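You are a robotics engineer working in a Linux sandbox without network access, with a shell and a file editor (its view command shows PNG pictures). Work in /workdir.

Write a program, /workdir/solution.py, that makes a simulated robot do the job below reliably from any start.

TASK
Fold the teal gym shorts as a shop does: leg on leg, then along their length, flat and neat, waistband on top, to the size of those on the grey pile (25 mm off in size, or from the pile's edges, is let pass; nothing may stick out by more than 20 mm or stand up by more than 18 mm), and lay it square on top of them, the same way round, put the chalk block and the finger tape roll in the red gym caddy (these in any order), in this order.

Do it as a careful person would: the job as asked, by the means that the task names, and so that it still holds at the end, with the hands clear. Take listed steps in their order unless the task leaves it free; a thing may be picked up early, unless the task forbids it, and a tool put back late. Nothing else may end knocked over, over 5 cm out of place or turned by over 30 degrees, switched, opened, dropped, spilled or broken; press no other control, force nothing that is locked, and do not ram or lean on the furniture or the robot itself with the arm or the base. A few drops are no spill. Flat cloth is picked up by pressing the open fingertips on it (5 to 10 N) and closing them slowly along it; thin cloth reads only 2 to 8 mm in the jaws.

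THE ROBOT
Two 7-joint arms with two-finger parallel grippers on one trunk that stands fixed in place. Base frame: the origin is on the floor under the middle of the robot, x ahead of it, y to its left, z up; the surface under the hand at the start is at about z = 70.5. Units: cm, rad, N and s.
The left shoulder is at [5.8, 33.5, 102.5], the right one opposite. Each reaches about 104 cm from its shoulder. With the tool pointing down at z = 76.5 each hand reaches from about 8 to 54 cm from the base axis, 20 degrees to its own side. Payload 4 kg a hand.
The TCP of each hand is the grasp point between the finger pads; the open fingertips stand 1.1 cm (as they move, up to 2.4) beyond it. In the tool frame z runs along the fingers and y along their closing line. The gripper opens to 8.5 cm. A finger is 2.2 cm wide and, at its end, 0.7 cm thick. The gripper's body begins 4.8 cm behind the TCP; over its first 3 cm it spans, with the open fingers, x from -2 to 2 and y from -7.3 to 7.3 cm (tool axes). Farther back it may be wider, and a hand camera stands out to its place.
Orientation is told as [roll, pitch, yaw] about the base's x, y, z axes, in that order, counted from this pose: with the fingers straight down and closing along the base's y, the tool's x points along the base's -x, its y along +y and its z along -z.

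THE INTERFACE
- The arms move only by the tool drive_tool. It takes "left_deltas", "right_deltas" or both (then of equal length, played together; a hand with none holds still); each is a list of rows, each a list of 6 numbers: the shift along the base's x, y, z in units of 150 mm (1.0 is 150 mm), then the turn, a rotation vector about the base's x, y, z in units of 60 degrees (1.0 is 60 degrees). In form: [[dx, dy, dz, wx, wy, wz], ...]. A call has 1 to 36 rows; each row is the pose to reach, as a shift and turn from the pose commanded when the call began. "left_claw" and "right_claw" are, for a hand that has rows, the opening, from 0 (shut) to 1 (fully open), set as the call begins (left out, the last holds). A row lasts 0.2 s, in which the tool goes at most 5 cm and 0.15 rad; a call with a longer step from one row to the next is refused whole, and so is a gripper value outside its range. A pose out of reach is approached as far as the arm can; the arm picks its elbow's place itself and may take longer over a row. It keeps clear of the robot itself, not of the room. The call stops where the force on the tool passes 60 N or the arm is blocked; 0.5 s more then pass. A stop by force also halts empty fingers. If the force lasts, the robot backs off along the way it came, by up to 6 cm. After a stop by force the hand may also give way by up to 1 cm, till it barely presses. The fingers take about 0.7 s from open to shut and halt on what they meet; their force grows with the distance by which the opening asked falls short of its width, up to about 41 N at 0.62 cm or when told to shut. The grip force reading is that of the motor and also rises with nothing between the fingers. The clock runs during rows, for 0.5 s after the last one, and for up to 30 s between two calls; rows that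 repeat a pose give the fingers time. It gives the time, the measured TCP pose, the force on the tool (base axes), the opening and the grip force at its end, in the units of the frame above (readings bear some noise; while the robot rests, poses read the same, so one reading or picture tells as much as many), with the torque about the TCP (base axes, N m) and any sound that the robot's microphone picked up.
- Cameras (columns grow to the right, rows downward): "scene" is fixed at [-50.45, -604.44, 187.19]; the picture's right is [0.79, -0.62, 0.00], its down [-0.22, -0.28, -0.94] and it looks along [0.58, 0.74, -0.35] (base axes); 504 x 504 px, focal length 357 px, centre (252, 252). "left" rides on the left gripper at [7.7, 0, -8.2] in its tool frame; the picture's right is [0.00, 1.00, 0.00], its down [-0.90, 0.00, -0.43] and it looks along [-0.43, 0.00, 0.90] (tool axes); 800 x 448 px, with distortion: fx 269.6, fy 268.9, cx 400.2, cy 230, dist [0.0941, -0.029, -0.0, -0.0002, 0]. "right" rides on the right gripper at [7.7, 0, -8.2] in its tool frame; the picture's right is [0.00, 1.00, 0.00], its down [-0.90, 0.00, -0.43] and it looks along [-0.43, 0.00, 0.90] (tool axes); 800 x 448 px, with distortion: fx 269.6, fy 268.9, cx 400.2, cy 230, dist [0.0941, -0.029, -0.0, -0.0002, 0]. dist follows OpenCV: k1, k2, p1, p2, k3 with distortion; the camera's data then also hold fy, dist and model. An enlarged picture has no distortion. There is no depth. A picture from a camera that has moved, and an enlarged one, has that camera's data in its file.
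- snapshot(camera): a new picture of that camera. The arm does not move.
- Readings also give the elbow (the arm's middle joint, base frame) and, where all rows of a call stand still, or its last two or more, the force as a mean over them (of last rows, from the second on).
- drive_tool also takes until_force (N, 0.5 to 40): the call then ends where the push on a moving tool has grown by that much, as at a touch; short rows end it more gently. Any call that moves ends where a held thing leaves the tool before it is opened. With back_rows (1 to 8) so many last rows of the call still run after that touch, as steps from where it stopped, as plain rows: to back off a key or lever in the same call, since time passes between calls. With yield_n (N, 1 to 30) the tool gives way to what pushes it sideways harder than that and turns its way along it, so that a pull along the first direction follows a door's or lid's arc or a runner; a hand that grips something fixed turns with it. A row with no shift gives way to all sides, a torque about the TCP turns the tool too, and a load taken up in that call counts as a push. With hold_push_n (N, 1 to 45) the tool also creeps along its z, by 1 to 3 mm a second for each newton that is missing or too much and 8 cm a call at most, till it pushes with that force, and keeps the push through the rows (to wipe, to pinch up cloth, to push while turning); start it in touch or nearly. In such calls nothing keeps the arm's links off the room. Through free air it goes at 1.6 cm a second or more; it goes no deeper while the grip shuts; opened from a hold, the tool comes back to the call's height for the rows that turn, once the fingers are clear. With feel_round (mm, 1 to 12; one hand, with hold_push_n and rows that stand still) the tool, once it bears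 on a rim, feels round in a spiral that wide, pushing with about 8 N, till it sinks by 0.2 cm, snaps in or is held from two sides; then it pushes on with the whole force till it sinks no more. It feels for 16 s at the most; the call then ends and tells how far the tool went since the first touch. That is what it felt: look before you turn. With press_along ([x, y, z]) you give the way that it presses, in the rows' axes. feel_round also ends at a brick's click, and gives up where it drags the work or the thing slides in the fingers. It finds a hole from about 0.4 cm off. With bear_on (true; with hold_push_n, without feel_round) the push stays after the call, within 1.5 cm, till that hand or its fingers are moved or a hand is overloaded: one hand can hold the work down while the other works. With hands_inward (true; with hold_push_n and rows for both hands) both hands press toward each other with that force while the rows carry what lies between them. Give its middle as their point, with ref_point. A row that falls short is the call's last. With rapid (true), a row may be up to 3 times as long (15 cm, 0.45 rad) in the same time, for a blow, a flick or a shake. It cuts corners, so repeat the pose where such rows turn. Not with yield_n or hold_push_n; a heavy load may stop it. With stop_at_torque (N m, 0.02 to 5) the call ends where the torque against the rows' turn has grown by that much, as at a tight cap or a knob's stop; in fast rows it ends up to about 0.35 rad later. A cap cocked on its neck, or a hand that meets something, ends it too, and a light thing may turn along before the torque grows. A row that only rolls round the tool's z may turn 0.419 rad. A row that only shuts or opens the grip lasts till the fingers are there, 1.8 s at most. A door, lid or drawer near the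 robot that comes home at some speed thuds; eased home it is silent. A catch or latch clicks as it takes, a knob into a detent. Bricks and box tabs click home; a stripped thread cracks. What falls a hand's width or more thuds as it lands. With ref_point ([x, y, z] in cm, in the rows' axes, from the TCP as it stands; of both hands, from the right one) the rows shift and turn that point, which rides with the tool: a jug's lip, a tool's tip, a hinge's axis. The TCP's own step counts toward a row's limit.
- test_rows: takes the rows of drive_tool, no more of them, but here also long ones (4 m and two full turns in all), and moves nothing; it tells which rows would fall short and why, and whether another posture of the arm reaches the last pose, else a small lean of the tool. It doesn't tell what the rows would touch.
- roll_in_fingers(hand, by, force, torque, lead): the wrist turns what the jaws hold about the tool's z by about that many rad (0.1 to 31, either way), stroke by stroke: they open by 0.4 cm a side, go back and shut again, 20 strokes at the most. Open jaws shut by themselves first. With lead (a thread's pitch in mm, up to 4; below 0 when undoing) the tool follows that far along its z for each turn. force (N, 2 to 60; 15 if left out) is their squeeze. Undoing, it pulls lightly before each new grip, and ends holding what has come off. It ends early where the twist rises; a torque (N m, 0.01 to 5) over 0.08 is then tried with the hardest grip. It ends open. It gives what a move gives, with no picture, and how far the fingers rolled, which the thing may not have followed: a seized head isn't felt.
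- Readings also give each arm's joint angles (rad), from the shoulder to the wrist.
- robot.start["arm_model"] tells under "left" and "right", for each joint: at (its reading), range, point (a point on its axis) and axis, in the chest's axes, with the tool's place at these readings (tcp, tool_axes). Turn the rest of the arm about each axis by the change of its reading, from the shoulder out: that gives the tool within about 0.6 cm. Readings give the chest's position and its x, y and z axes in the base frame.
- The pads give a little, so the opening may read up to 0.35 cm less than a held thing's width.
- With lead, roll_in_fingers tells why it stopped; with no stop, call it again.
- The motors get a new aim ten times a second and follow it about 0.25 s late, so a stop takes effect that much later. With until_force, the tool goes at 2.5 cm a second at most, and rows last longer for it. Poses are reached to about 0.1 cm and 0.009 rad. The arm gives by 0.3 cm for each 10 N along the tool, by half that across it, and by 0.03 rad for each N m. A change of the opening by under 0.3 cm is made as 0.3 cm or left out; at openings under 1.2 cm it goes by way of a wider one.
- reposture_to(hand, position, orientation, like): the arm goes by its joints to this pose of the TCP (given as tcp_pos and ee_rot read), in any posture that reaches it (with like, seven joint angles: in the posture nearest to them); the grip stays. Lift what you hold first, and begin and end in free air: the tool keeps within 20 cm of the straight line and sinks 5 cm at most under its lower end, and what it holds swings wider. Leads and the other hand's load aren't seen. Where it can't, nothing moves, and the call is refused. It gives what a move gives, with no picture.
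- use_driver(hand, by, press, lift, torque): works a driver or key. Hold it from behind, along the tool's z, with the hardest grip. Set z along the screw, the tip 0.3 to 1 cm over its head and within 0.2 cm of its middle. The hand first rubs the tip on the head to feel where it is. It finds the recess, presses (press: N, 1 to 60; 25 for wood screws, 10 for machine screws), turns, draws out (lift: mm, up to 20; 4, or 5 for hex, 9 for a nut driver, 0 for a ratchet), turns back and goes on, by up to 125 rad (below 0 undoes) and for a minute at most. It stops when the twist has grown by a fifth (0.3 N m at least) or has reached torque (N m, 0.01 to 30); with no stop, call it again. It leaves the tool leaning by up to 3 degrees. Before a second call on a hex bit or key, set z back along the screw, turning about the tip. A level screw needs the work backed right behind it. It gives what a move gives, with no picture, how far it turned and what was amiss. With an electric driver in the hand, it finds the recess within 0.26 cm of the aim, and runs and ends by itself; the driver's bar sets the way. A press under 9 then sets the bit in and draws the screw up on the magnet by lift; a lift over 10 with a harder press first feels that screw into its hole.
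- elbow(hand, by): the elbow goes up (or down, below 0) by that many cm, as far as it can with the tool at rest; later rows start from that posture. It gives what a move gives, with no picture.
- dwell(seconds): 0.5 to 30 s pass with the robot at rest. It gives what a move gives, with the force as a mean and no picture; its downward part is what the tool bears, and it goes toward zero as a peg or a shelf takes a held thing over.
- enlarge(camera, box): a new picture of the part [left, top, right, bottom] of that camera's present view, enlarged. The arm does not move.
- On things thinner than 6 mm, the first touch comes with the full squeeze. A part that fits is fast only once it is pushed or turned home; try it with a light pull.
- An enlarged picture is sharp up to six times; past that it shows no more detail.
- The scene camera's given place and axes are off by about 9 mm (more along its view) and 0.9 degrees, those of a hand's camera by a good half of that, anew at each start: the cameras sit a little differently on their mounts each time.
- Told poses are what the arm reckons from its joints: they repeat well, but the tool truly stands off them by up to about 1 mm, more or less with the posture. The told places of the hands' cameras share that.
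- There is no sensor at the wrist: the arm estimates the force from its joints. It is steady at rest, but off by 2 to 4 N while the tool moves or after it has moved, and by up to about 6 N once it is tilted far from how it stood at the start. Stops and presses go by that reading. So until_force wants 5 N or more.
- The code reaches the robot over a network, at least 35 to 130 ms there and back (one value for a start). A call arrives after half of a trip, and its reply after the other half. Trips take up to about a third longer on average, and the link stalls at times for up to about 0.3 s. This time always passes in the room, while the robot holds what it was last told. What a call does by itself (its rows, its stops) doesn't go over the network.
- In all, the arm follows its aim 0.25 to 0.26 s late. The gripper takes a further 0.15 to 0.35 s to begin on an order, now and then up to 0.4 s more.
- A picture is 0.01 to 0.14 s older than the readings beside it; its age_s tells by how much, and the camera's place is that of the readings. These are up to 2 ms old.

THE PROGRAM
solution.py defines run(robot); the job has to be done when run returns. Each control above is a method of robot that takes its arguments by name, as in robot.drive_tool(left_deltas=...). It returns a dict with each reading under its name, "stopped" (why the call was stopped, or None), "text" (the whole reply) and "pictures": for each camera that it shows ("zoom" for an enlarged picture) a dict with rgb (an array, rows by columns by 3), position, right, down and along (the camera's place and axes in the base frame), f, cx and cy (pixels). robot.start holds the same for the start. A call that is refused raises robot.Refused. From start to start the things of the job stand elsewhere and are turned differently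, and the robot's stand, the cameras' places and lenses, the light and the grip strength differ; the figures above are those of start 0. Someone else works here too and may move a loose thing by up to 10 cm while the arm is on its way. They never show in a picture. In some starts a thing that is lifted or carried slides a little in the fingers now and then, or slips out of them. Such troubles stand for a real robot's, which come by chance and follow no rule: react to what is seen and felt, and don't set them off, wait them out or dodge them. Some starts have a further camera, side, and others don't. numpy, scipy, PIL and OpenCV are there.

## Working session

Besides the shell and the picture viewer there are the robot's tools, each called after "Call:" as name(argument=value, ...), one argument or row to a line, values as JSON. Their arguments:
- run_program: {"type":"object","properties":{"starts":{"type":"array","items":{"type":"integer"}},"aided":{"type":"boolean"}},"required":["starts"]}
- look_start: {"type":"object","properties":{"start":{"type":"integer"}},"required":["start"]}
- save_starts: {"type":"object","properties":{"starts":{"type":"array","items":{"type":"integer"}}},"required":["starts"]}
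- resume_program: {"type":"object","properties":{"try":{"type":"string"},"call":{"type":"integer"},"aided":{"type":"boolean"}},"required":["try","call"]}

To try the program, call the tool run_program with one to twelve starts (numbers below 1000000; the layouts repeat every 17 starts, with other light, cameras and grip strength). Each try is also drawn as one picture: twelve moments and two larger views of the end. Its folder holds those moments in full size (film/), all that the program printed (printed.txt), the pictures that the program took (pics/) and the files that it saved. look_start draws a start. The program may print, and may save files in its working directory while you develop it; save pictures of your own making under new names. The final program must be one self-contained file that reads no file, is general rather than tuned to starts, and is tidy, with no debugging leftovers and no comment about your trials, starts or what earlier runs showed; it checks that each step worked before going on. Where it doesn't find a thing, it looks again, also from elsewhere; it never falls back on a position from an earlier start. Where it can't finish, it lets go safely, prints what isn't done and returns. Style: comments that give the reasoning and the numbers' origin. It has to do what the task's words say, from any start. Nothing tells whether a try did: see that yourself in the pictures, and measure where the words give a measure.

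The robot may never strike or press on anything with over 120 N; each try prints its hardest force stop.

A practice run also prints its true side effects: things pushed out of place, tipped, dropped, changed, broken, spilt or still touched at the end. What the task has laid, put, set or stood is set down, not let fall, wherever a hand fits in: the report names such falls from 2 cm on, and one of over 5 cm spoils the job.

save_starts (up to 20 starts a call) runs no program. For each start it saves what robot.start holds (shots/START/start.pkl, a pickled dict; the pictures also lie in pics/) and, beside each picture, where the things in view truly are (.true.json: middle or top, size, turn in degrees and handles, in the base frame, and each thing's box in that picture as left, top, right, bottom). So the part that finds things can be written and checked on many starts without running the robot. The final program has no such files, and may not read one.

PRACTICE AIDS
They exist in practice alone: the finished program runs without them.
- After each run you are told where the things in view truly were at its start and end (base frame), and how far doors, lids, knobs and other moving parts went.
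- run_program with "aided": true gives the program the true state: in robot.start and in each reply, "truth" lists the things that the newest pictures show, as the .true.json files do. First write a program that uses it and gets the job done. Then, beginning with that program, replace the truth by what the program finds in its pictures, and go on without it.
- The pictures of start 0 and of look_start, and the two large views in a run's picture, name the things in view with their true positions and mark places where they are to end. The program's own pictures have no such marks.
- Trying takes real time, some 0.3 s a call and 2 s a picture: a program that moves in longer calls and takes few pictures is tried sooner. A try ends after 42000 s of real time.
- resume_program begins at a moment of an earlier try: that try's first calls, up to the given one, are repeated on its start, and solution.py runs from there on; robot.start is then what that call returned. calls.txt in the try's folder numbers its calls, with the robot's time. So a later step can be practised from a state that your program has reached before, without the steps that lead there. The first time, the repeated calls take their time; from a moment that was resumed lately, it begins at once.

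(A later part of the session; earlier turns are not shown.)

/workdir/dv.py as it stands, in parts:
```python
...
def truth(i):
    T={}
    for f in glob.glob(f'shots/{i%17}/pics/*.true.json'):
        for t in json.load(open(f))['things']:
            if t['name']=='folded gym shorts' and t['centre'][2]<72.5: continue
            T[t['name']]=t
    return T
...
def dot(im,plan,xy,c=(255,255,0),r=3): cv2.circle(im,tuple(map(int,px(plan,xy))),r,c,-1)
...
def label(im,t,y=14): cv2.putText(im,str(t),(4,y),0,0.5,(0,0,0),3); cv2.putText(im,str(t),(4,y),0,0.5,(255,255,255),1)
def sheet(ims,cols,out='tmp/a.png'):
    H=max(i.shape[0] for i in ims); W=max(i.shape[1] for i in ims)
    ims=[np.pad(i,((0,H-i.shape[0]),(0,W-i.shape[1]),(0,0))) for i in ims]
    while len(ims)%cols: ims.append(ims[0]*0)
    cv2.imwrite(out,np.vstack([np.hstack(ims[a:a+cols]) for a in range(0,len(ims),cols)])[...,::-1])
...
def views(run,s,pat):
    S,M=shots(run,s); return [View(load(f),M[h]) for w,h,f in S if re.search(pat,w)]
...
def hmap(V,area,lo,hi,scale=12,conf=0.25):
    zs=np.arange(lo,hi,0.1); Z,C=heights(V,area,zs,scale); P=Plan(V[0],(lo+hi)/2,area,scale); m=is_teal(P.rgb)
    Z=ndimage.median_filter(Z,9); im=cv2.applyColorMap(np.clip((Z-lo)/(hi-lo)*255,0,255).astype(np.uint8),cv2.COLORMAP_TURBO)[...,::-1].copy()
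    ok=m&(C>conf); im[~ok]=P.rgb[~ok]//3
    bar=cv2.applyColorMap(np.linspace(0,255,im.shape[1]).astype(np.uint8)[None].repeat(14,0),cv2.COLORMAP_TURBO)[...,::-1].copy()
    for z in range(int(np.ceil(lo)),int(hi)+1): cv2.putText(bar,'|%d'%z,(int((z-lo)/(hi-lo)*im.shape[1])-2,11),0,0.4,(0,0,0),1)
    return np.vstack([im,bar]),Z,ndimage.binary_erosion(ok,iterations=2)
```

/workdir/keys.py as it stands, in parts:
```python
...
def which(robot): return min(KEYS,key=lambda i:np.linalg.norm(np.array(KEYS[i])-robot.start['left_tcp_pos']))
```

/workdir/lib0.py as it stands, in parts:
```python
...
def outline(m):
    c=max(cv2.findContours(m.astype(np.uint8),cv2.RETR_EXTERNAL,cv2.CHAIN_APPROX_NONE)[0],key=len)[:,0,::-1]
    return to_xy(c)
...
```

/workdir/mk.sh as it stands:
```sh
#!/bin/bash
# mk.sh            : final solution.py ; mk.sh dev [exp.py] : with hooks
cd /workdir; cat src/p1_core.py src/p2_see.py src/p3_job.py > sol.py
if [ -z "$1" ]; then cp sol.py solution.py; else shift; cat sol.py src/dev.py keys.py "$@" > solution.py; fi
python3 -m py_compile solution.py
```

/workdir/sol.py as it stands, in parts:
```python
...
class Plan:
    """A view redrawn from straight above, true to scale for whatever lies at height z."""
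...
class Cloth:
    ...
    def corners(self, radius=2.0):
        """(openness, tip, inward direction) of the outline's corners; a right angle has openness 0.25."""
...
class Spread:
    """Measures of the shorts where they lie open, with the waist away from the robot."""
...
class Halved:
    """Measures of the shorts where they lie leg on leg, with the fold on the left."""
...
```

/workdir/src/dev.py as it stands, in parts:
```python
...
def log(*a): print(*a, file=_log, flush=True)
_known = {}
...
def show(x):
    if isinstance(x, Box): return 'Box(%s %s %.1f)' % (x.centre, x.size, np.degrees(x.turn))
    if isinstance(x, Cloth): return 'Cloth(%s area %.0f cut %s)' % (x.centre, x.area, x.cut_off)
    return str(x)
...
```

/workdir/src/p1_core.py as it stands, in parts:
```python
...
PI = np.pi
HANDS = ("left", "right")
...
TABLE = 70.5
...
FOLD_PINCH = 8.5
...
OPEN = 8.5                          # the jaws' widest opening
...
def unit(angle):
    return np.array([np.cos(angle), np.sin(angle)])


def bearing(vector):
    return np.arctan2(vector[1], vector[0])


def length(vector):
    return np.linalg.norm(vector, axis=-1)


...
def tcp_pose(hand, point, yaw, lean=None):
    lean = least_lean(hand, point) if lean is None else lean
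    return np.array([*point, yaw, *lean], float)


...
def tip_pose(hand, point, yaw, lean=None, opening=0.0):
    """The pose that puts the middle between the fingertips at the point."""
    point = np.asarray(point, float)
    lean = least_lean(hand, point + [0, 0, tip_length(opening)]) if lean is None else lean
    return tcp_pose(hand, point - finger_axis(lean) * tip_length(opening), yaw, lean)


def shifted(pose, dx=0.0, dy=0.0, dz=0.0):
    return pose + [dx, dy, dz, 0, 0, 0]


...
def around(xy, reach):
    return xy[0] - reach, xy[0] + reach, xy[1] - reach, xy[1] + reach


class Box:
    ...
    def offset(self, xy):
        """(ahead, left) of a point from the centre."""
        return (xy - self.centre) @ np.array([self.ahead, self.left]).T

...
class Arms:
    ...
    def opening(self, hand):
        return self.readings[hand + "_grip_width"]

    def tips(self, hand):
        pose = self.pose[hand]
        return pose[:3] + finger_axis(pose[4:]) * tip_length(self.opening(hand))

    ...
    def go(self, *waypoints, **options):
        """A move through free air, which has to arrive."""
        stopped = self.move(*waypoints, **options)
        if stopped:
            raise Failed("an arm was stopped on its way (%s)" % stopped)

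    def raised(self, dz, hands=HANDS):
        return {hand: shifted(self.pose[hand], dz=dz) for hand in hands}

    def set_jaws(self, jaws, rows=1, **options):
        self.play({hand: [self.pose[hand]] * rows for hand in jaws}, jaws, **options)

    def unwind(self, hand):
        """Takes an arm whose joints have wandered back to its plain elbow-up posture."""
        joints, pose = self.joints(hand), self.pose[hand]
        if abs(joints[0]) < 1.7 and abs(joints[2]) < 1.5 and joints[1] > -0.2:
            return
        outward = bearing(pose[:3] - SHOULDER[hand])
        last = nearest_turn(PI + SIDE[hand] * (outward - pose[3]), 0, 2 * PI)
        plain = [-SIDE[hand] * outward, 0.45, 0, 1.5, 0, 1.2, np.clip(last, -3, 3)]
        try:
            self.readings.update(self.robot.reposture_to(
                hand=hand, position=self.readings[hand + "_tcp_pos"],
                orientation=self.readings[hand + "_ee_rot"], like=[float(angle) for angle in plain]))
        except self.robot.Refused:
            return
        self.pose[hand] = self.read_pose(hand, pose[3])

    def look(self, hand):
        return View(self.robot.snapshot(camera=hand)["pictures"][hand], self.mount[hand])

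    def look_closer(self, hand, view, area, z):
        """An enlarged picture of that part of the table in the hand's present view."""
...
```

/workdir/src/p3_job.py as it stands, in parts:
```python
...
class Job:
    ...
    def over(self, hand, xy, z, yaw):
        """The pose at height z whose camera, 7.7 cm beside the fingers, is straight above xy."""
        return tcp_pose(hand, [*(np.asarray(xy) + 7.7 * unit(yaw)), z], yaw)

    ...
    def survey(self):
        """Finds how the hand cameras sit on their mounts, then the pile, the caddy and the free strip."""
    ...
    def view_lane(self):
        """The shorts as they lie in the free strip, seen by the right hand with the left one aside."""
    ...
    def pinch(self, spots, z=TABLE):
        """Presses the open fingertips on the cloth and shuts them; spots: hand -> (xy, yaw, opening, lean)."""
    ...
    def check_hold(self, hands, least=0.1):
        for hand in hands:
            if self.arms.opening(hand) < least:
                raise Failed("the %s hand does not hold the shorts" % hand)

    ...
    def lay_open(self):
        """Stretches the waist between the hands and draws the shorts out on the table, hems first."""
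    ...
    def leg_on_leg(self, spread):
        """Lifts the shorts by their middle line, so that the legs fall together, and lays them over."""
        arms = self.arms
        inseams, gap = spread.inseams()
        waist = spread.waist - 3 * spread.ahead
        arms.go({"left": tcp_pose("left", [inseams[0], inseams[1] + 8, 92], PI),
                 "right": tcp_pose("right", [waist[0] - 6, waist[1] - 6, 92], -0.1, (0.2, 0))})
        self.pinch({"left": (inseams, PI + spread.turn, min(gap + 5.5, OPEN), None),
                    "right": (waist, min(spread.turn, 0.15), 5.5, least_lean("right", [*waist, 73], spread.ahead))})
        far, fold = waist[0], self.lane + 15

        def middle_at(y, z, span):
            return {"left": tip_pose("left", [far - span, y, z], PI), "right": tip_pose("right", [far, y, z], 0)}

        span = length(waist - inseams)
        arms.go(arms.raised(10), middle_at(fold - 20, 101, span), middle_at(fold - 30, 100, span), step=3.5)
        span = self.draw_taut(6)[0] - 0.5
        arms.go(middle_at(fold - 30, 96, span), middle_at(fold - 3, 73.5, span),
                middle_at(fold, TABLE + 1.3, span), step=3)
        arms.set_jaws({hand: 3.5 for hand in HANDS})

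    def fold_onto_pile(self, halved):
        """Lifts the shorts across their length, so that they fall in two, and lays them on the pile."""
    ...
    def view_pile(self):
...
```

View /workdir/tmp/a.png

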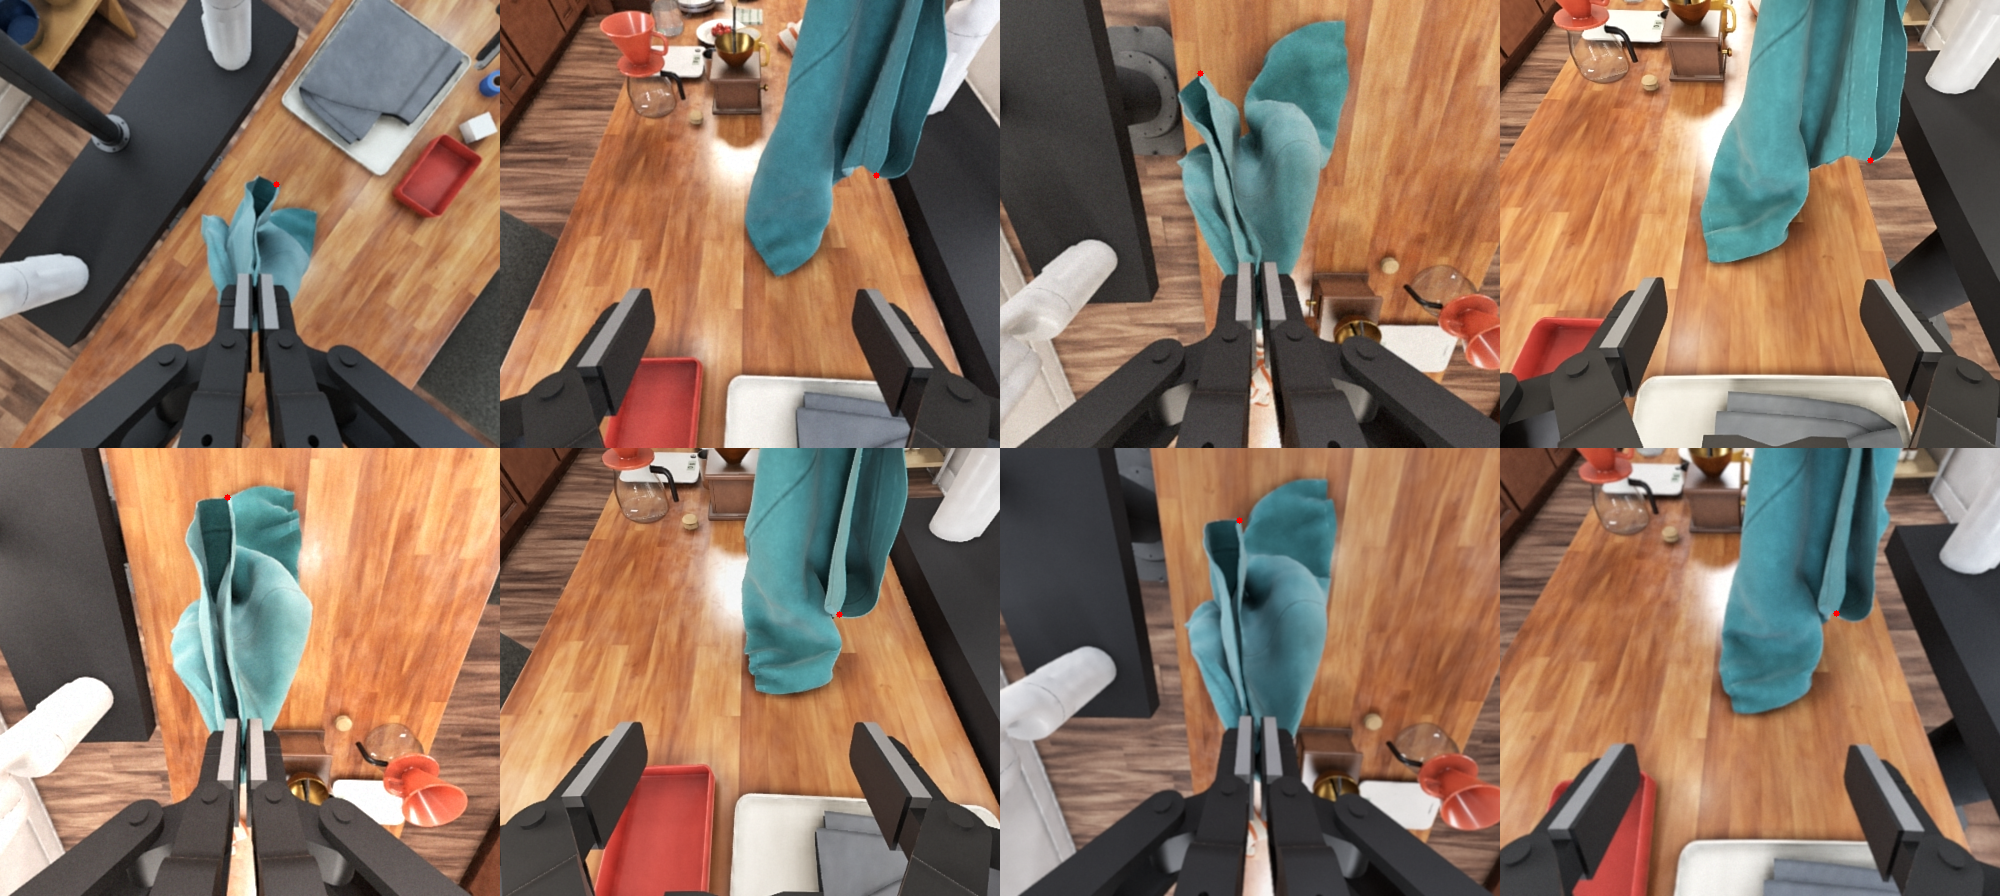

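```bash
cd /workdir; python3 - <<'E'
import re
p=open('src/p1_core.py').read()
p=p.replace('''    def unwind(self, hand):
        """Takes an arm whose joints have wandered back to its plain elbow-up posture."""
        joints, pose = self.joints(hand), self.pose[hand]
        if abs(joints[0]) < 1.7 and abs(joints[2]) < 1.5 and joints[1] > -0.2:''','''    def unwind(self, hand, swing=1.5):
        """Takes an arm back to its plain posture if its joints have wandered or its elbow has swung so far."""
        joints, pose = self.joints(hand), self.pose[hand]
        if abs(joints[0]) < 1.7 and abs(joints[2]) < swing and joints[1] > -0.2:''')
open('src/p1_core.py','w').write(p)
p=open('src/p3_job.py').read()
p=p.replace('''-0.1, (0.2, 0))})
        self.pinch(''','''-0.1, (0.2, 0))})
        arms.unwind("left", swing=0.3)      # an elbow that is swung inward would meet the right arm
        self.pinch(''')
p=p.replace("far, fold = waist[0], self.lane + 15","far, fold = waist[0], self.lane + 20")
open('src/p3_job.py','w').write(p)
E
cat > x4.py <<'E'
def dev_own(k): return np.array(_known['teal gym shorts']['own_corners'][k])
def dev_stereo(job,hand,area,z,moves):
    arms=job.arms; p0=arms.pose[hand]
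    for d in moves:
        if any(d): arms.go({hand:shifted(p0,*d)},rest=1)
        v=arms.look(hand); arms.look_closer(hand,v,area,z)
def dev_measure(job):
    c=job.view_lane(); lo,hi=c.outline.min(0)-3,c.outline.max(0)+3
    dev_stereo(job,'right',(lo[0],hi[0],lo[1],hi[1]),72,[(0,0,0),(-10,2,0)])
    return c
def dev_main(robot):
    global FOLD_PINCH
    I=which(robot); k=VAR.index(I)
    D=(0,-.35,-.7)[k%3]; DZ=(.3,1.0)[k//3%2]; yaw=(-.61,-1.1)[k//6]; FOLD_PINCH=(8.5,6)[k%2]
    log('VAR',I,D,DZ,yaw,FOLD_PINCH)
    job=Job(robot); arms=job.arms
    job.survey()
    T=dev_own(3)[:2]+[-1.2,-0.7]; W=np.array([.57,.82]); S=np.array([.8,-.6])
    spot=T+.9*W+.7*S
    arms.go({'right':job.over('right',T-[2,0],92,0)},rest=1); v=arms.look('right'); arms.look_closer('right',v,around(T+[2,0],6),71.5)
    job.pinch({'right':(spot,yaw,4.2,None)})
    top=tcp_pose('right',[38,min(spot[1]-1,-3),129],-1.05,(-0.22,0.39))
    ready=tcp_pose('left',[46,top[1]+34,top[2]-24],PI/2,(0,-1.0))
    arms.go(arms.raised(14,['right']),{'right':tcp_pose('right',[spot[0],spot[1]-1,108],-0.9,(0,0))},{'right':top,'left':ready},rest=4)
    B0=None
    for _ in range(5):
        v=arms.look('right'); B=dev_own(2)
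        log('REL hang',dev_own(3)-arms.tips('right'),'w %.2f'%arms.opening('right'),'B',B-arms.tips('right'),'%.1f'%length(B-arms.tips('right')),'abs',B.tolist(),arms.tips('right').tolist())
        if B0 is not None and length(B-B0)<0.5: break
        B0=B; arms.set_jaws({'left':OPEN})
    arms.look_closer('right',v,around(B,9),B[2]); arms.look('left')
    az=np.clip(bearing(B-arms.tips('right'))-0.2,0.95,1.7); out=np.array([*unit(az),0])
    grasp=tip_pose('left',B-2.6*out+[0,0,DZ],az+D,-1.1*out[:2]); clear=shifted(grasp,*(10*out+[0,0,3]))
    arms.go({'left':clear},{'left':grasp},step=3); arms.look('left')
    arms.set_jaws({'left':0}); v=arms.look('left'); log('REL shut',dev_own(2)-arms.tips('left'),arms.opening('left'))
    job.check_hold(HANDS)
    job.lay_open()
    s=Spread(dev_measure(job)); log('SPREAD %.1f %.1f %.0f'%(s.width,s.length,s.cloth.area),'A',dev_own(3)-[*s.corners['right'],TABLE],'B',dev_own(2)-[*s.corners['left'],TABLE],_known['teal gym shorts']['top_z'])
    if s.cloth.area<1700: return
    job.leg_on_leg(s)
    h=Halved(dev_measure(job)); log('HALVED',show(h.box),h.origin,h.cloth.area,_known['teal gym shorts']['top_z'])
    job.fold_onto_pile(h)
    b=job.view_pile(); log('PACKET',job.pile.offset(b.centre),b.size,job.pile.size,_known['teal gym shorts']['top_z'])
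    dev_stereo(job,'left',around(job.pile.centre,19),76,[(0,4,0),(10,4,-2),(5,12,0)])
    C=job.pile.centre
    arms.go({'right':tcp_pose('right',[C[0],C[1]-30,81],-PI/2,(0,1.2))},rest=1); arms.look('right')
VAR=[0,1,2,3,4,5,6,7,8,9,10,11]
E
./mk.sh dev x4.py
```

```text
(no output)
```

Call:
run_program(
  starts=[0,1,2,3,4,5,6,7,8,9,10,11],
  aided=true,
)

```text
start 0: the program ran to its end; ended at 35 s after 31 calls; force stops 0; side effects: gym shorts is still touched; picture: runs/013_start0/film.png
truly, at the start (base frame, cm): teal gym shorts middle [55.5, -17.3, 74.0], its own corners (two of the hem, then the upper outer ends) [[60.4, -18.4, 70.6], [59.9, -6.6, 70.6], [48.8, -5.4, 71.0], [46.5, -20.2, 70.7]], the middle of its top edge [53.4, -9.6, 70.6], 18% lying open; chalk block middle [73.6, 32.1, 72.0], turned -81.0 degrees; red gym caddy top [73.2, 16.5, 70.9], turned -90.0 degrees; finger tape roll middle [73.0, 43.3, 71.7], turned -83.0 degrees; folded gym shorts middle [49.6, 31.5, 73.3], turned -88.0 degrees; folded gym shorts middle [48.8, 31.3, 71.7], turned -91.0 degrees; linen tray middle [49.9, 32.1, 71.1], turned -90.0 degrees
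truly, at the end (base frame, cm): teal gym shorts middle [40.0, -21.0, 94.0], its own corners (two of the hem, then the upper outer ends) [[31.7, -26.1, 81.2], [55.7, -7.3, 71.4], [25.6, -15.1, 93.1], [36.8, -20.7, 124.4]], the middle of its top edge [30.7, -18.6, 105.7], 18% lying open; chalk block middle [73.6, 32.1, 72.0], turned -81.0 degrees; red gym caddy top [73.2, 16.5, 70.9], turned -90.0 degrees; finger tape roll middle [73.0, 43.3, 71.7], turned -83.0 degrees
truly, parts that move: coffee mill drawer slides from 0 (shut) to 75 (open) mm: 0 at the start, 0 to 0 on the way, 0 at the end
, in dev_main
    arms.go({'left':clear},{'left':grasp},step=3); arms.look('left')
    ~~~~~~~^^^^^^^^^^^^^^^^^^^^^^^^^^^^^^^^^^^^^^
  File "solution.py", line 272, in go
    raise Failed("an arm was stopped on its way (%s)" % stopped)
<run_path>.Failed: an arm was stopped on its way (out of reach)

start 1: the program ran to its end; ended at 134 s after 85 calls; force stops 0; side effects: none; picture: runs/013_start1/film.png
truly, at the start (base frame, cm): teal gym shorts middle [45.5, -12.3, 74.0], its own corners (two of the hem, then the upper outer ends) [[50.4, -13.4, 70.6], [49.9, -1.6, 70.6], [38.8, -0.4, 71.0], [36.5, -15.2, 70.7]], the middle of its top edge [43.4, -4.6, 70.6], 18% lying open; chalk block middle [61.1, 36.4, 72.0], turned -104.0 degrees; red gym caddy top [62.3, 21.2, 70.9], turned -92.0 degrees; finger tape roll middle [60.8, 46.0, 71.7], turned -97.0 degrees; gym caddy middle [62.3, 21.2, 72.7], turned -92.0 degrees; folded gym shorts middle [37.2, 34.0, 73.3], turned -89.0 degrees; folded gym shorts middle [36.4, 33.8, 71.7], turned -91.0 degrees; linen tray middle [37.6, 34.5, 71.1], turned -90.0 degrees; coffee mill crank middle [54.0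, -63.7, 90.3], turned to 0.0 degrees (shut 0.0, open 360.0); coffee pad middle [65.0, -47.5, 72.3], turned 0.0 degrees; coffee mill middle [54.0, -57.0, 78.8], turned -90.0 degrees; coffee pad middle [65.0, -47.5, 71.1], turned 0.0 degrees; coffee mill drawer middle [51.8, -57.0, 73.7], slid to 0.0 (shut 0.0, open 7.5); coffee dripper middle [75.7, -52.8, 86.4], turned 170.0 degrees
truly, at the end (base frame, cm): teal gym shorts middle [37.1, 36.2, 75.6], its own corners (two of the hem, then the upper outer ends) [[39.9, 25.5, 74.3], [42.7, 24.3, 74.7], [45.1, 36.8, 74.2], [50.1, 31.2, 76.7]], the middle of its top edge [51.9, 49.7, 75.7], 29% lying open; chalk block middle [61.1, 36.4, 72.0], turned -104.0 degrees; red gym caddy top [62.3, 21.2, 70.9], turned -92.0 degrees; finger tape roll middle [60.8, 46.0, 71.7], turned -97.0 degrees; gym caddy middle [62.3, 21.2, 72.7], turned -92.0 degrees; folded gym shorts middle [36.0, 34.0, 73.3], turned -90.0 degrees; linen tray middle [37.6, 34.6, 71.1], turned -90.0 degrees; folded gym shorts middle [35.6, 33.8, 71.7], turned -92.0 degrees
truly, parts that move: coffee mill crank turns from 0 (shut) to 360 (open) degrees: 0 at the start, 0 to 0 on the way, 0 at the end; coffee mill drawer slides from 0 (shut) to 75 (open) mm: 0 at the start, 0 to 0 on the way, 0 at the end

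start 2: the program ran to its end; ended at 134 s after 89 calls; force stops 0; side effects: none; picture: runs/013_start2/film.png
truly, at the start (base frame, cm): teal gym shorts middle [50.5, -12.3, 74.0], its own corners (two of the hem, then the upper outer ends) [[55.4, -13.4, 70.6], [54.9, -1.6, 70.6], [43.8, -0.4, 71.0], [41.5, -15.2, 70.7]], the middle of its top edge [48.4, -4.6, 70.6], 18% lying open; chalk block middle [68.6, 36.6, 72.0], turned -72.0 degrees; red gym caddy top [66.7, 22.4, 70.9], turned -89.0 degrees; finger tape roll middle [67.3, 45.8, 71.7], turned -69.0 degrees; folded gym shorts middle [41.0, 36.4, 73.3], turned -90.0 degrees; gym caddy middle [66.7, 22.4, 72.7], turned -89.0 degrees; coffee mill crank middle [59.0, -63.7, 90.3], turned to 0.0 degrees (shut 0.0, open 360.0); coffee mill middle [59.0, -57.0, 78.8], turned -90.0 degrees; linen tray middle [41.4, 37.0, 71.1], turned -91.0 degrees; folded gym shorts middle [40.2, 36.3, 71.7], turned -92.0 degrees; coffee pad middle [70.0, -47.5, 72.3], turned 0.0 degrees; coffee mill drawer middle [56.8, -57.0, 73.7], slid to 0.0 (shut 0.0, open 7.5); coffee pad middle [70.0, -47.5, 71.1], turned 0.0 degrees
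truly, at the end (base frame, cm): teal gym shorts middle [39.0, 39.1, 75.2], its own corners (two of the hem, then the upper outer ends) [[43.1, 25.3, 74.2], [44.5, 24.6, 75.5], [53.8, 35.7, 74.2], [52.4, 34.4, 76.4]], the middle of its top edge [53.3, 51.0, 77.4], 30% lying open; chalk block middle [68.6, 36.6, 72.0], turned -72.0 degrees; red gym caddy top [66.7, 22.4, 70.9], turned -89.0 degrees; finger tape roll middle [67.3, 45.8, 71.7], turned -69.0 degrees; gym caddy middle [66.7, 22.4, 72.7], turned -89.0 degrees; folded gym shorts middle [41.0, 36.4, 73.3], turned -90.0 degrees; linen tray middle [41.4, 37.0, 71.1], turned -91.0 degrees; folded gym shorts middle [40.2, 36.3, 71.7], turned -92.0 degrees
truly, parts that move: coffee mill crank turns from 0 (shut) to 360 (open) degrees: 0 at the start, 0 to 0 on the way, 0 at the end; coffee mill drawer slides from 0 (shut) to 75 (open) mm: 0 at the start, 0 to 0 on the way, 0 at the end

start 3: the program ran to its end; ended at 127 s after 82 calls; force stops 0; side effects: none; picture: runs/013_start3/film.png
truly, at the start (base frame, cm): teal gym shorts middle [45.5, 2.7, 74.0], its own corners (two of the hem, then the upper outer ends) [[50.4, 1.6, 70.6], [49.9, 13.4, 70.6], [38.8, 14.6, 71.0], [36.5, -0.2, 70.7]], the middle of its top edge [43.4, 10.4, 70.6], 18% lying open; chalk block middle [64.7, 52.0, 72.0], turned -122.0 degrees; red gym caddy top [63.2, 36.5, 70.9], turned -90.0 degrees; finger tape roll middle [61.6, 62.8, 71.7], turned -107.0 degrees; gym caddy middle [63.2, 36.5, 72.7], turned -90.0 degrees; folded gym shorts middle [37.8, 47.5, 73.3], turned -90.0 degrees; folded gym shorts middle [37.0, 47.4, 71.7], turned -93.0 degrees; linen tray middle [38.2, 48.0, 71.1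], turned -92.0 degrees
truly, at the end (base frame, cm): teal gym shorts middle [37.2, 50.9, 75.2], its own corners (two of the hem, then the upper outer ends) [[40.3, 36.8, 74.2], [42.9, 36.5, 75.5], [53.9, 49.6, 73.6], [50.4, 47.6, 76.7]], the middle of its top edge [50.9, 65.4, 75.3], 31% lying open; chalk block middle [64.7, 52.0, 72.0], turned -122.0 degrees; red gym caddy top [63.2, 36.5, 70.9], turned -90.0 degrees; finger tape roll middle [61.6, 62.8, 71.7], turned -107.0 degrees; folded gym shorts middle [37.8, 47.5, 73.3], turned -90.0 degrees; linen tray middle [38.2, 48.0, 71.1], turned -92.0 degrees; folded gym shorts middle [36.9, 47.4, 71.7], turned -93.0 degrees; gym caddy middle [63.2, 36.5, 72.7], turned -90.0 degrees
truly, parts that move: coffee mill crank turns from 0 (shut) to 360 (open) degrees: 0 at the start, 0 to 0 on the way, 0 at the end; coffee mill drawer slides from 0 (shut) to 75 (open) mm: 0 at the start, 0 to 0 on the way, 0 at the end

start 4: the program ran to its end; ended at 138 s after 90 calls; force stops 0; side effects: none; picture: runs/013_start4/film.png
truly, at the start (base frame, cm): teal gym shorts middle [55.5, -2.3, 74.0], its own corners (two of the hem, then the upper outer ends) [[60.4, -3.4, 70.6], [59.9, 8.4, 70.6], [48.8, 9.6, 71.0], [46.5, -5.2, 70.7]], the middle of its top edge [53.4, 5.4, 70.6], 18% lying open; chalk block middle [70.7, 43.8, 72.0], turned -81.0 degrees; red gym caddy top [72.3, 28.6, 70.9], turned -93.0 degrees; finger tape roll middle [72.4, 53.3, 71.7], turned -79.0 degrees; folded gym shorts middle [47.8, 43.5, 73.3], turned -89.0 degrees; folded gym shorts middle [47.0, 43.2, 71.7], turned -91.0 degrees; linen tray middle [48.2, 44.0, 71.1], turned -90.0 degrees
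truly, at the end (base frame, cm): teal gym shorts middle [45.9, 46.1, 75.2], its own corners (two of the hem, then the upper outer ends) [[51.9, 34.7, 74.3], [51.9, 32.0, 75.5], [62.2, 44.0, 74.1], [59.2, 41.1, 77.0]], the middle of its top edge [59.2, 59.0, 77.2], 30% lying open; chalk block middle [70.7, 43.8, 72.0], turned -81.0 degrees; red gym caddy top [72.3, 28.6, 70.9], turned -93.0 degrees; finger tape roll middle [72.4, 53.3, 71.7], turned -79.0 degrees; gym caddy middle [72.3, 28.6, 72.7], turned -93.0 degrees; folded gym shorts middle [47.8, 43.5, 73.3], turned -89.0 degrees; linen tray middle [48.2, 44.0, 71.1], turned -90.0 degrees; folded gym shorts middle [47.0, 43.2, 71.7], turned -91.0 degrees
truly, parts that move: coffee mill crank turns from 0 (shut) to 360 (open) degrees: 0 at the start, 0 to 0 on the way, 0 at the end; coffee mill drawer slides from 0 (shut) to 75 (open) mm: 0 at the start, 0 to 0 on the way, 0 at the end

start 5: the program ran to its end; ended at 35 s after 32 calls; force stops 0; side effects: gym shorts is still touched; picture: runs/013_start5/film.png
truly, at the start (base frame, cm): teal gym shorts middle [50.5, -2.3, 74.0], its own corners (two of the hem, then the upper outer ends) [[55.4, -3.4, 70.6], [54.9, 8.4, 70.6], [43.8, 9.6, 71.0], [41.5, -5.2, 70.7]], the middle of its top edge [48.4, 5.4, 70.6], 18% lying open; chalk block middle [69.8, 45.3, 72.0], turned -108.0 degrees; red gym caddy top [67.9, 31.3, 70.9], turned -92.0 degrees; finger tape roll middle [68.5, 53.5, 71.7], turned -92.0 degrees; folded gym shorts middle [42.7, 41.4, 73.3], turned -93.0 degrees; gym caddy middle [67.9, 31.3, 72.7], turned -92.0 degrees; folded gym shorts middle [41.8, 41.8, 71.7], turned -96.0 degrees; linen tray middle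 [43.1, 41.9, 71.1], turned -95.0 degrees
truly, at the end (base frame, cm): teal gym shorts middle [39.3, -5.7, 95.1], its own corners (two of the hem, then the upper outer ends) [[31.4, -10.8, 82.2], [51.1, 8.2, 70.7], [28.8, 3.1, 94.1], [36.4, -5.8, 125.8]], the middle of its top edge [30.8, -2.2, 107.2], 17% lying open; chalk block middle [69.8, 45.3, 72.0], turned -108.0 degrees; red gym caddy top [67.9, 31.3, 70.9], turned -92.0 degrees; finger tape roll middle [68.5, 53.5, 71.7], turned -92.0 degrees; folded gym shorts middle [42.7, 41.4, 73.3], turned -93.0 degrees; linen tray middle [43.1, 41.9, 71.1], turned -95.0 degrees; folded gym shorts middle [41.8, 41.8, 71.7], turned -96.0 degrees
truly, parts that move: coffee mill crank turns from 0 (shut) to 360 (open) degrees: 0 at the start, 0 to 0 on the way, 0 at the end; coffee mill drawer slides from 0 (shut) to 75 (open) mm: 0 at the start, 0 to 0 on the way, 0 at the end
, in dev_main
    arms.go({'left':clear},{'left':grasp},step=3); arms.look('left')
    ~~~~~~~^^^^^^^^^^^^^^^^^^^^^^^^^^^^^^^^^^^^^^
  File "solution.py", line 272, in go
    raise Failed("an arm was stopped on its way (%s)" % stopped)
<run_path>.Failed: an arm was stopped on its way (out of reach)

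start 6: the program ran to its end; ended at 35 s after 27 calls; force stops 0; side effects: gym shorts is still touched; picture: runs/013_start6/film.png
truly, at the start (base frame, cm): teal gym shorts middle [45.5, -7.3, 74.0], its own corners (two of the hem, then the upper outer ends) [[50.4, -8.4, 70.6], [49.9, 3.4, 70.6], [38.8, 4.6, 71.0], [36.5, -10.2, 70.7]], the middle of its top edge [43.4, 0.4, 70.6], 18% lying open; chalk block middle [60.4, 41.7, 72.0], turned -59.0 degrees; red gym caddy top [62.3, 26.5, 70.9], turned -90.0 degrees; finger tape roll middle [62.9, 51.8, 71.7], turned -82.0 degrees; gym caddy middle [62.3, 26.5, 72.7], turned -90.0 degrees; folded gym shorts middle [37.4, 38.7, 73.3], turned -88.0 degrees; folded gym shorts middle [36.6, 38.5, 71.7], turned -90.0 degrees; linen tray middle [37.8, 39.2, 71.1], turned -89.0 degrees
truly, at the end (base frame, cm): teal gym shorts middle [38.3, -10.1, 94.9], its own corners (two of the hem, then the upper outer ends) [[34.2, -18.3, 81.4], [47.5, 4.0, 70.7], [26.9, -1.1, 94.7], [36.8, -10.4, 125.4]], the middle of its top edge [30.8, -6.0, 106.9], 18% lying open; chalk block middle [60.4, 41.7, 72.0], turned -59.0 degrees; red gym caddy top [62.3, 26.5, 70.9], turned -90.0 degrees; finger tape roll middle [62.9, 51.8, 71.7], turned -82.0 degrees; folded gym shorts middle [37.4, 38.7, 73.3], turned -88.0 degrees; linen tray middle [37.8, 39.2, 71.1], turned -89.0 degrees; folded gym shorts middle [36.6, 38.5, 71.7], turned -90.0 degrees
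truly, parts that move: coffee mill crank turns from 0 (shut) to 360 (open) degrees: 0 at the start, 0 to 0 on the way, 0 at the end; coffee mill drawer slides from 0 (shut) to 75 (open) mm: 0 at the start, 0 to 0 on the way, 0 at the end
, in dev_main
    arms.go({'left':clear},{'left':grasp},step=3); arms.look('left')
    ~~~~~~~^^^^^^^^^^^^^^^^^^^^^^^^^^^^^^^^^^^^^^
  File "solution.py", line 272, in go
    raise Failed("an arm was stopped on its way (%s)" % stopped)
<run_path>.Failed: an arm was stopped on its way (out of reach)

start 7: the program ran to its end; ended at 33 s after 27 calls; force stops 0; side effects: gym shorts is still touched; picture: runs/013_start7/film.png
truly, at the start (base frame, cm): teal gym shorts middle [55.2, 4.5, 74.0], its own corners (two of the hem, then the upper outer ends) [[60.0, 3.5, 70.6], [59.3, 15.2, 70.6], [48.2, 16.2, 71.0], [46.2, 1.4, 70.7]], the middle of its top edge [52.9, 12.1, 70.6], 18% lying open; chalk block middle [71.1, 45.6, 72.0], turned -78.0 degrees; red gym caddy top [72.8, 31.7, 70.9], turned -92.0 degrees; finger tape roll middle [72.6, 53.3, 71.7], turned -94.0 degrees; folded gym shorts middle [48.9, 46.7, 73.3], turned -88.0 degrees; coffee mill crank middle [64.0, -53.7, 90.3], turned to 0.0 degrees (shut 0.0, open 360.0); coffee mill middle [64.0, -47.0, 78.8], turned -90.0 degrees; folded gym shorts middle [48.1, 46.5, 71.7], turned -91.0 degrees; coffee mill drawer middle [61.8, -47.0, 73.7], slid to 0.0 (shut 0.0, open 7.5); coffee pad middle [75.0, -37.5, 72.3], turned 0.0 degrees; linen tray middle [49.2, 47.2, 71.1], turned -89.0 degrees; coffee pad middle [75.0, -37.5, 71.1], turned 0.0 degrees
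truly, at the end (base frame, cm): teal gym shorts middle [38.2, -2.0, 94.7], its own corners (two of the hem, then the upper outer ends) [[35.7, -10.4, 81.1], [50.9, 11.2, 70.7], [21.9, 1.3, 95.9], [36.7, -2.2, 125.2]], the middle of its top edge [29.0, -0.3, 106.9], 18% lying open; chalk block middle [71.1, 45.6, 72.0], turned -78.0 degrees; red gym caddy top [72.8, 31.7, 70.9], turned -92.0 degrees; finger tape roll middle [72.6, 53.3, 71.7], turned -94.0 degrees
truly, parts that move: coffee mill crank turns from 0 (shut) to 360 (open) degrees: 0 at the start, 0 to 0 on the way, 0 at the end; coffee mill drawer slides from 0 (shut) to 75 (open) mm: 0 at the start, 0 to 0 on the way, 0 at the end
, in dev_main
    arms.go({'left':clear},{'left':grasp},step=3); arms.look('left')
    ~~~~~~~^^^^^^^^^^^^^^^^^^^^^^^^^^^^^^^^^^^^^^
  File "solution.py", line 272, in go
    raise Failed("an arm was stopped on its way (%s)" % stopped)
<run_path>.Failed: an arm was stopped on its way (out of reach)

start 8: the program ran to its end; ended at 33 s after 27 calls; force stops 0; side effects: gym shorts is still touched; picture: runs/013_start8/film.png
truly, at the start (base frame, cm): teal gym shorts middle [45.5, -7.3, 74.0], its own corners (two of the hem, then the upper outer ends) [[50.4, -8.4, 70.6], [49.9, 3.4, 70.6], [38.8, 4.6, 71.0], [36.5, -10.2, 70.7]], the middle of its top edge [43.4, 0.4, 70.6], 18% lying open; chalk block middle [64.3, 42.4, 72.0], turned -98.0 degrees; red gym caddy top [60.3, 27.0, 70.9], turned -89.0 degrees; finger tape roll middle [61.5, 53.6, 71.7], turned -105.0 degrees; coffee pad middle [65.0, -42.5, 72.3], turned 0.0 degrees; coffee pad middle [65.0, -42.5, 71.1], turned 0.0 degrees; coffee mill middle [54.0, -52.0, 78.8],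 turned -90.0 degrees; coffee mill crank middle [54.0, -58.7, 90.3], turned to 0.0 degrees (shut 0.0, open 360.0); coffee mill drawer middle [51.8, -52.0, 73.7], slid to 0.0 (shut 0.0, open 7.5); coffee dripper middle [75.7, -47.8, 86.4], turned 170.0 degrees; folded gym shorts middle [36.2, 38.8, 73.3], turned -91.0 degrees; gym caddy middle [60.3, 27.0, 72.7], turned -89.0 degrees; folded gym shorts middle [35.4, 38.7, 71.7], turned -93.0 degrees; linen tray middle [36.6, 39.3, 71.1], turned -92.0 degrees; coffee carafe middle [75.4, -47.7, 76.3], turned 170.0 degrees
truly, at the end (base frame, cm): teal gym shorts middle [38.2, -10.2, 94.9], its own corners (two of the hem, then the upper outer ends) [[35.5, -18.5, 81.3], [46.2, 4.5, 70.7], [27.4, -2.3, 94.8], [36.8, -10.7, 125.4]], the middle of its top edge [30.0, -7.3, 107.0], 17% lying open; chalk block middle [64.3, 42.4, 72.0], turned -98.0 degrees; red gym caddy top [60.3, 27.0, 70.9], turned -89.0 degrees; finger tape roll middle [61.5, 53.6, 71.7], turned -105.0 degrees; folded gym shorts middle [36.2, 38.8, 73.3], turned -91.0 degrees; linen tray middle [36.6, 39.3, 71.1], turned -92.0 degrees; folded gym shorts middle [35.4, 38.7, 71.7], turned -93.0 degrees
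truly, parts that move: coffee mill crank turns from 0 (shut) to 360 (open) degrees: 0 at the start, 0 to 0 on the way, 0 at the end; coffee mill drawer slides from 0 (shut) to 75 (open) mm: 0 at the start, 0 to 0 on the way, 0 at the end
, in dev_main
    arms.go({'left':clear},{'left':grasp},step=3); arms.look('left')
    ~~~~~~~^^^^^^^^^^^^^^^^^^^^^^^^^^^^^^^^^^^^^^
  File "solution.py", line 272, in go
    raise Failed("an arm was stopped on its way (%s)" % stopped)
<run_path>.Failed: an arm was stopped on its way (out of reach)

start 9: the program ran to its end; ended at 35 s after 29 calls; force stops 0; side effects: gym shorts is still touched; picture: runs/013_start9/film.png
truly, at the start (base frame, cm): teal gym shorts middle [50.5, -7.3, 74.0], its own corners (two of the hem, then the upper outer ends) [[55.4, -8.4, 70.6], [54.9, 3.4, 70.6], [43.8, 4.6, 71.0], [41.5, -10.2, 70.7]], the middle of its top edge [48.4, 0.4, 70.6], 18% lying open; chalk block middle [69.2, 42.3, 72.0], turned -85.0 degrees; red gym caddy top [68.2, 26.5, 70.9], turned -90.0 degrees; finger tape roll middle [66.4, 51.6, 71.7], turned -90.0 degrees; folded gym shorts middle [42.7, 33.2, 73.3], turned -96.0 degrees; folded gym shorts middle [42.0, 33.9, 71.7], turned -98.0 degrees; linen tray middle [43.1, 33.7, 71.1], turned -97.0 degrees; gym caddy middle [68.2, 26.5, 72.7], turned -90.0 degrees; coffee pad middle [70.0, -42.5, 72.3], turned 0.0 degrees; coffee pad middle [70.0, -42.5, 71.1], turned 0.0 degrees; coffee mill middle [59.0, -52.0, 78.8], turned -90.0 degrees; coffee mill drawer middle [56.8, -52.0, 73.7], slid to 0.0 (shut 0.0, open 7.5)
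truly, at the end (base frame, cm): teal gym shorts middle [38.6, -10.3, 95.2], its own corners (two of the hem, then the upper outer ends) [[33.7, -18.3, 81.6], [51.5, 3.0, 70.7], [22.3, -7.8, 96.0], [36.7, -10.7, 125.5]], the middle of its top edge [29.2, -9.0, 107.0], 18% lying open; chalk block middle [69.2, 42.3, 72.0], turned -85.0 degrees; red gym caddy top [68.2, 26.5, 70.9], turned -90.0 degrees; finger tape roll middle [66.4, 51.6, 71.7], turned -90.0 degrees; folded gym shorts middle [42.7, 33.2, 73.3], turned -96.0 degrees; linen tray middle [43.1, 33.7, 71.1], turned -97.0 degrees; folded gym shorts middle [42.0, 33.9, 71.7], turned -98.0 degrees
truly, parts that move: coffee mill drawer slides from 0 (shut) to 75 (open) mm: 0 at the start, 0 to 0 on the way, 0 at the end; coffee mill crank turns from 0 (shut) to 360 (open) degrees: 0 at the start, 0 to 0 on the way, 0 at the end
, in dev_main
    arms.go({'left':clear},{'left':grasp},step=3); arms.look('left')
    ~~~~~~~^^^^^^^^^^^^^^^^^^^^^^^^^^^^^^^^^^^^^^
  File "solution.py", line 272, in go
    raise Failed("an arm was stopped on its way (%s)" % stopped)
<run_path>.Failed: an arm was stopped on its way (out of reach)

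start 10: the program ran to its end; ended at 36 s after 27 calls; force stops 0; side effects: gym shorts is still touched; picture: runs/013_start10/film.png
truly, at the start (base frame, cm): teal gym shorts middle [50.5, -12.3, 74.0], its own corners (two of the hem, then the upper outer ends) [[55.4, -13.4, 70.6], [54.9, -1.6, 70.6], [43.8, -0.4, 71.0], [41.5, -15.2, 70.7]], the middle of its top edge [48.4, -4.6, 70.6], 18% lying open; chalk block middle [68.9, 34.5, 72.0], turned -77.0 degrees; red gym caddy top [67.3, 19.7, 70.9], turned -84.0 degrees; finger tape roll middle [63.6, 46.2, 71.7], turned -99.0 degrees; folded gym shorts middle [41.7, 34.9, 73.3], turned -88.0 degrees; folded gym shorts middle [40.9, 34.7, 71.7], turned -91.0 degrees; linen tray middle [42.0, 35.5, 71.1], turned -90.0 degrees; gym caddy middle [67.3, 19.7, 72.7], turned -84.0 degrees; coffee pad middle [70.0, -47.5, 72.3], turned 0.0 degrees; coffee pad middle [70.0, -47.5, 71.1], turned 0.0 degrees
truly, at the end (base frame, cm): teal gym shorts middle [38.6, -15.1, 94.8], its own corners (two of the hem, then the upper outer ends) [[34.5, -23.2, 81.3], [51.6, -1.5, 70.7], [23.5, -9.6, 95.3], [36.6, -15.7, 125.4]], the middle of its top edge [29.8, -12.6, 106.9], 18% lying open; chalk block middle [68.9, 34.5, 72.0], turned -77.0 degrees; red gym caddy top [67.3, 19.7, 70.9], turned -84.0 degrees; finger tape roll middle [63.6, 46.2, 71.7], turned -99.0 degrees; folded gym shorts middle [41.7, 34.9, 73.3], turned -88.0 degrees
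truly, parts that move: coffee mill drawer slides from 0 (shut) to 75 (open) mm: 0 at the start, 0 to 0 on the way, 0 at the end
, in dev_main
    arms.go({'left':clear},{'left':grasp},step=3); arms.look('left')
    ~~~~~~~^^^^^^^^^^^^^^^^^^^^^^^^^^^^^^^^^^^^^^
  File "solution.py", line 272, in go
    raise Failed("an arm was stopped on its way (%s)" % stopped)
<run_path>.Failed: an arm was stopped on its way (out of reach)

start 11: the program ran to its end; ended at 31 s after 27 calls; force stops 0; side effects: gym shorts is still touched; picture: runs/013_start11/film.png
truly, at the start (base frame, cm): teal gym shorts middle [55.5, -12.3, 74.0], its own corners (two of the hem, then the upper outer ends) [[60.4, -13.4, 70.6], [59.9, -1.6, 70.6], [48.8, -0.4, 71.0], [46.5, -15.2, 70.7]], the middle of its top edge [53.4, -4.6, 70.6], 18% lying open; chalk block middle [71.3, 37.5, 72.0], turned -87.0 degrees; red gym caddy top [72.7, 23.0, 70.9], turned -87.0 degrees; finger tape roll middle [71.8, 45.0, 71.7], turned -99.0 degrees; folded gym shorts middle [47.8, 30.1, 73.3], turned -85.0 degrees; coffee mill crank middle [64.0, -63.7, 90.3], turned to 0.0 degrees (shut 0.0, open 360.0); folded gym shorts middle [47.0, 30.2, 71.7], turned -88.0 degrees; coffee mill middle [64.0, -57.0, 78.8], turned -90.0 degrees; coffee mill drawer middle [61.8, -57.0, 73.7], slid to 0.0 (shut 0.0, open 7.5); linen tray middle [48.1, 30.7, 71.1], turned -87.0 degrees
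truly, at the end (base frame, cm): teal gym shorts middle [38.5, -15.6, 95.2], its own corners (two of the hem, then the upper outer ends) [[33.7, -23.5, 81.7], [51.5, -2.4, 70.7], [23.0, -10.6, 96.1], [36.7, -15.6, 125.6]], the middle of its top edge [29.2, -13.3, 107.3], 18% lying open; chalk block middle [71.3, 37.5, 72.0], turned -87.0 degrees; red gym caddy top [72.7, 23.0, 70.9], turned -87.0 degrees; finger tape roll middle [71.8, 45.0, 71.7], turned -99.0 degrees
truly, parts that move: coffee mill crank turns from 0 (shut) to 360 (open) degrees: 0 at the start, 0 to 0 on the way, 0 at the end; coffee mill drawer slides from 0 (shut) to 75 (open) mm: 0 at the start, 0 to 0 on the way, 0 at the end
, in dev_main
    arms.go({'left':clear},{'left':grasp},step=3); arms.look('left')
    ~~~~~~~^^^^^^^^^^^^^^^^^^^^^^^^^^^^^^^^^^^^^^
  File "solution.py", line 272, in go
    raise Failed("an arm was stopped on its way (%s)" % stopped)
<run_path>.Failed: an arm was stopped on its way (out of reach)
```

```bash
cd /workdir; for s in 0 1 2 3 4 5 6 7 8 9 10 11; do f=runs/013_start$s/log.txt; (grep -h "VAR" $f; grep "REL hang" $f | tail -1 | sed 's/abs.*//';  grep -h "REL shut\|SPREAD\|HALVED\|PACKET" $f; grep -o "!! .*" $f | head -1| cut -c1-110) | tr '\n' ' ' | tr -s ' '; echo; done
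cat > t2.py <<'E'
from dv import *
import ast,sys
run=sys.argv[1]; ims=[]
for s in map(int,sys.argv[2:]):
    V=views(run,s,'enlar dev_stereo:.*<dev_measure')
    L=[l.split() for l in open(f'runs/{run}_start{s}/log.txt') if l.startswith('== view_lane')]
    own=np.array(ast.literal_eval(L[0][2])); c=own[2:].mean(0); area=(c[0]-50,c[0]+4,c[1]-29,c[1]+28)
    P=Plan(V[0],71.5,area,8); im=P.rgb.copy()
    for p in own: dot(im,P,p,(255,0,0),2)
    label(im,s); ims.append(im)
    own=np.array(ast.literal_eval(L[1][2])); c=own[2:].mean(0); area=(c[0]-50,c[0]+4,c[1]-18,c[1]+20)
    ims.append(Plan(V[2],72,area,8).rgb)
    V=views(run,s,'enlar dev_stereo:.*<dev_main'); C=truth(s)['folded gym shorts']['centre']; area=around(C,19)
    ims.append(Plan(V[0],76,area,11).rgb); ims.append(hmap(V,area,74,80,11)[0])
sheet(ims,4)
E
python3 t2.py 013 1 2 3 4
```

```text
VAR 0 0 0.3 -0.61 8.5 REL hang [-1.08 0.29 -0.64] w 0.26 B [-12.38 5.69 -31.94] 34.7 !! right hand out of reach, approached as far as the arm can: row 17 (row 17: joint 6 at its end (1 is at the 
VAR 1 -0.35 0.3 -0.61 6 REL hang [-0.81 0.41 -0.66] w 0.30 B [ -2.01 11.21 -32.56] 34.5 REL shut [ 0.51 1.11 -0.72] 0.15 SPREAD 35.0 46.8 1963 A [-1.6 1.3 1.9] B [0.6 0.4 0.9] 74.5 HALVED Box([46.15 -8.47] [47.26 27.29] -1.0) [69.68 4.35] 1095.82 75.1 PACKET [0.65 1.64] [27.71 28.88] [27.61 29.89] 78.8 
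VAR 2 -0.7 0.3 -0.61 8.5 REL hang [-0.6 0.57 -0.7 ] w 0.27 B [ 0.9 11.67 -32.5 ] 34.5 REL shut [ 1. 0.52 -0.73] 0.2 SPREAD 34.9 45.7 2022 A [-1.4 2. 1.2] B [0.5 0.8 1.2] 74.0 HALVED Box([51.07 -7.16] [46.4 28.5] -1.4) [74.34 6. ] 1088.58 74.4 PACKET [-0.6 1.14] [28.25 29.71] [27.26 30.08] 78.2 
VAR 3 0 1.0 -0.61 6 REL hang [-0.59 -0.16 -0.68] w 0.29 B [ 0.91 10.74 -32.78] 34.5 REL shut [ 0.7 1.82 -1.08] 0.29 SPREAD 35.6 45.6 1977 A [-1.9 2.1 2. ] B [ 0.1 -1.2 0.3] 73.9 HALVED Box([53.2 7.08] [46.86 29.72] -2.3) [76.95 20.56] 1129.04 74.1 PACKET [1.28 2.02] [28.32 31.64] [27.46 30.1 ] 78.7 
VAR 4 -0.35 1.0 -0.61 8.5 REL hang [-0.68 0.53 -0.82] w 0.37 B [ 2.52 10.63 -32.92] 34.7 REL shut [ 1.55 1.79 -0.88] 0.18 SPREAD 34.6 45.8 2084 A [-1.7 1.8 1.7] B [0. 0.4 1.9] 73.5 HALVED Box([54.63 -0.96] [46.81 29.09] -1.1) [78.06 12.73] 1071.48 74.0 PACKET [-0.06 1.44] [28.62 29.13] [27.4 30.4] 78.0 
VAR 5 -0.7 1.0 -0.61 6 REL hang [-0.93 -0. -0.67] w 0.27 B [ -8.03 9.3 -32.37] 34.6 !! left hand out of reach, approached as far as the arm can: row 8 (row 8: joint 4, 7 at its end (1 is at the 
VAR 6 0 0.3 -1.1 8.5 REL hang [-0.63 0.39 -1.06] w 0.29 B [-10.83 9.49 -31.76] 34.9 !! left hand out of reach, approached as far as the arm can: row 8 (row 8: joint 4 at its end (1 is at the sho 
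VAR 7 -0.35 0.3 -1.1 6 REL hang [-0.6 0.21 -1.06] w 0.28 B [-15.4 3.11 -30.36] 34.2 !! left hand out of reach, approached as far as the arm can: row 10 (row 10: joint 4 at its end (1 is at the s 
VAR 8 -0.7 0.3 -1.1 8.5 REL hang [-0.59 0.21 -1.04] w 0.28 B [ -9.89 8.71 -31.54] 34.2 !! left hand out of reach, approached as far as the arm can: row 8 (row 8: joint 4 at its end (1 is at the sho 
VAR 9 0 1.0 -1.1 6 REL hang [-0.54 0.18 -0.96] w 0.27 B [-14.84 3.48 -30.46] 34.1 !! left hand out of reach, approached as far as the arm can: row 9 (row 9: joint 4 at its end (1 is at the sho 
VAR 10 -0.35 1.0 -1.1 8.5 REL hang [-0.53 0.2 -1.03] w 0.24 B [-13.53 6.6 -31.13] 34.6 !! left hand out of reach, approached as far as the arm can: row 8 (row 8: joint 4 at its end (1 is at the sho 
VAR 11 -0.7 1.0 -1.1 6 REL hang [-0.62 0.23 -0.94] w 0.27 B [-14.52 4.73 -30.44] 34.1 !! left hand out of reach, approached as far as the arm can: row 9 (row 9: joint 4 at its end (1 is at the sho 
```

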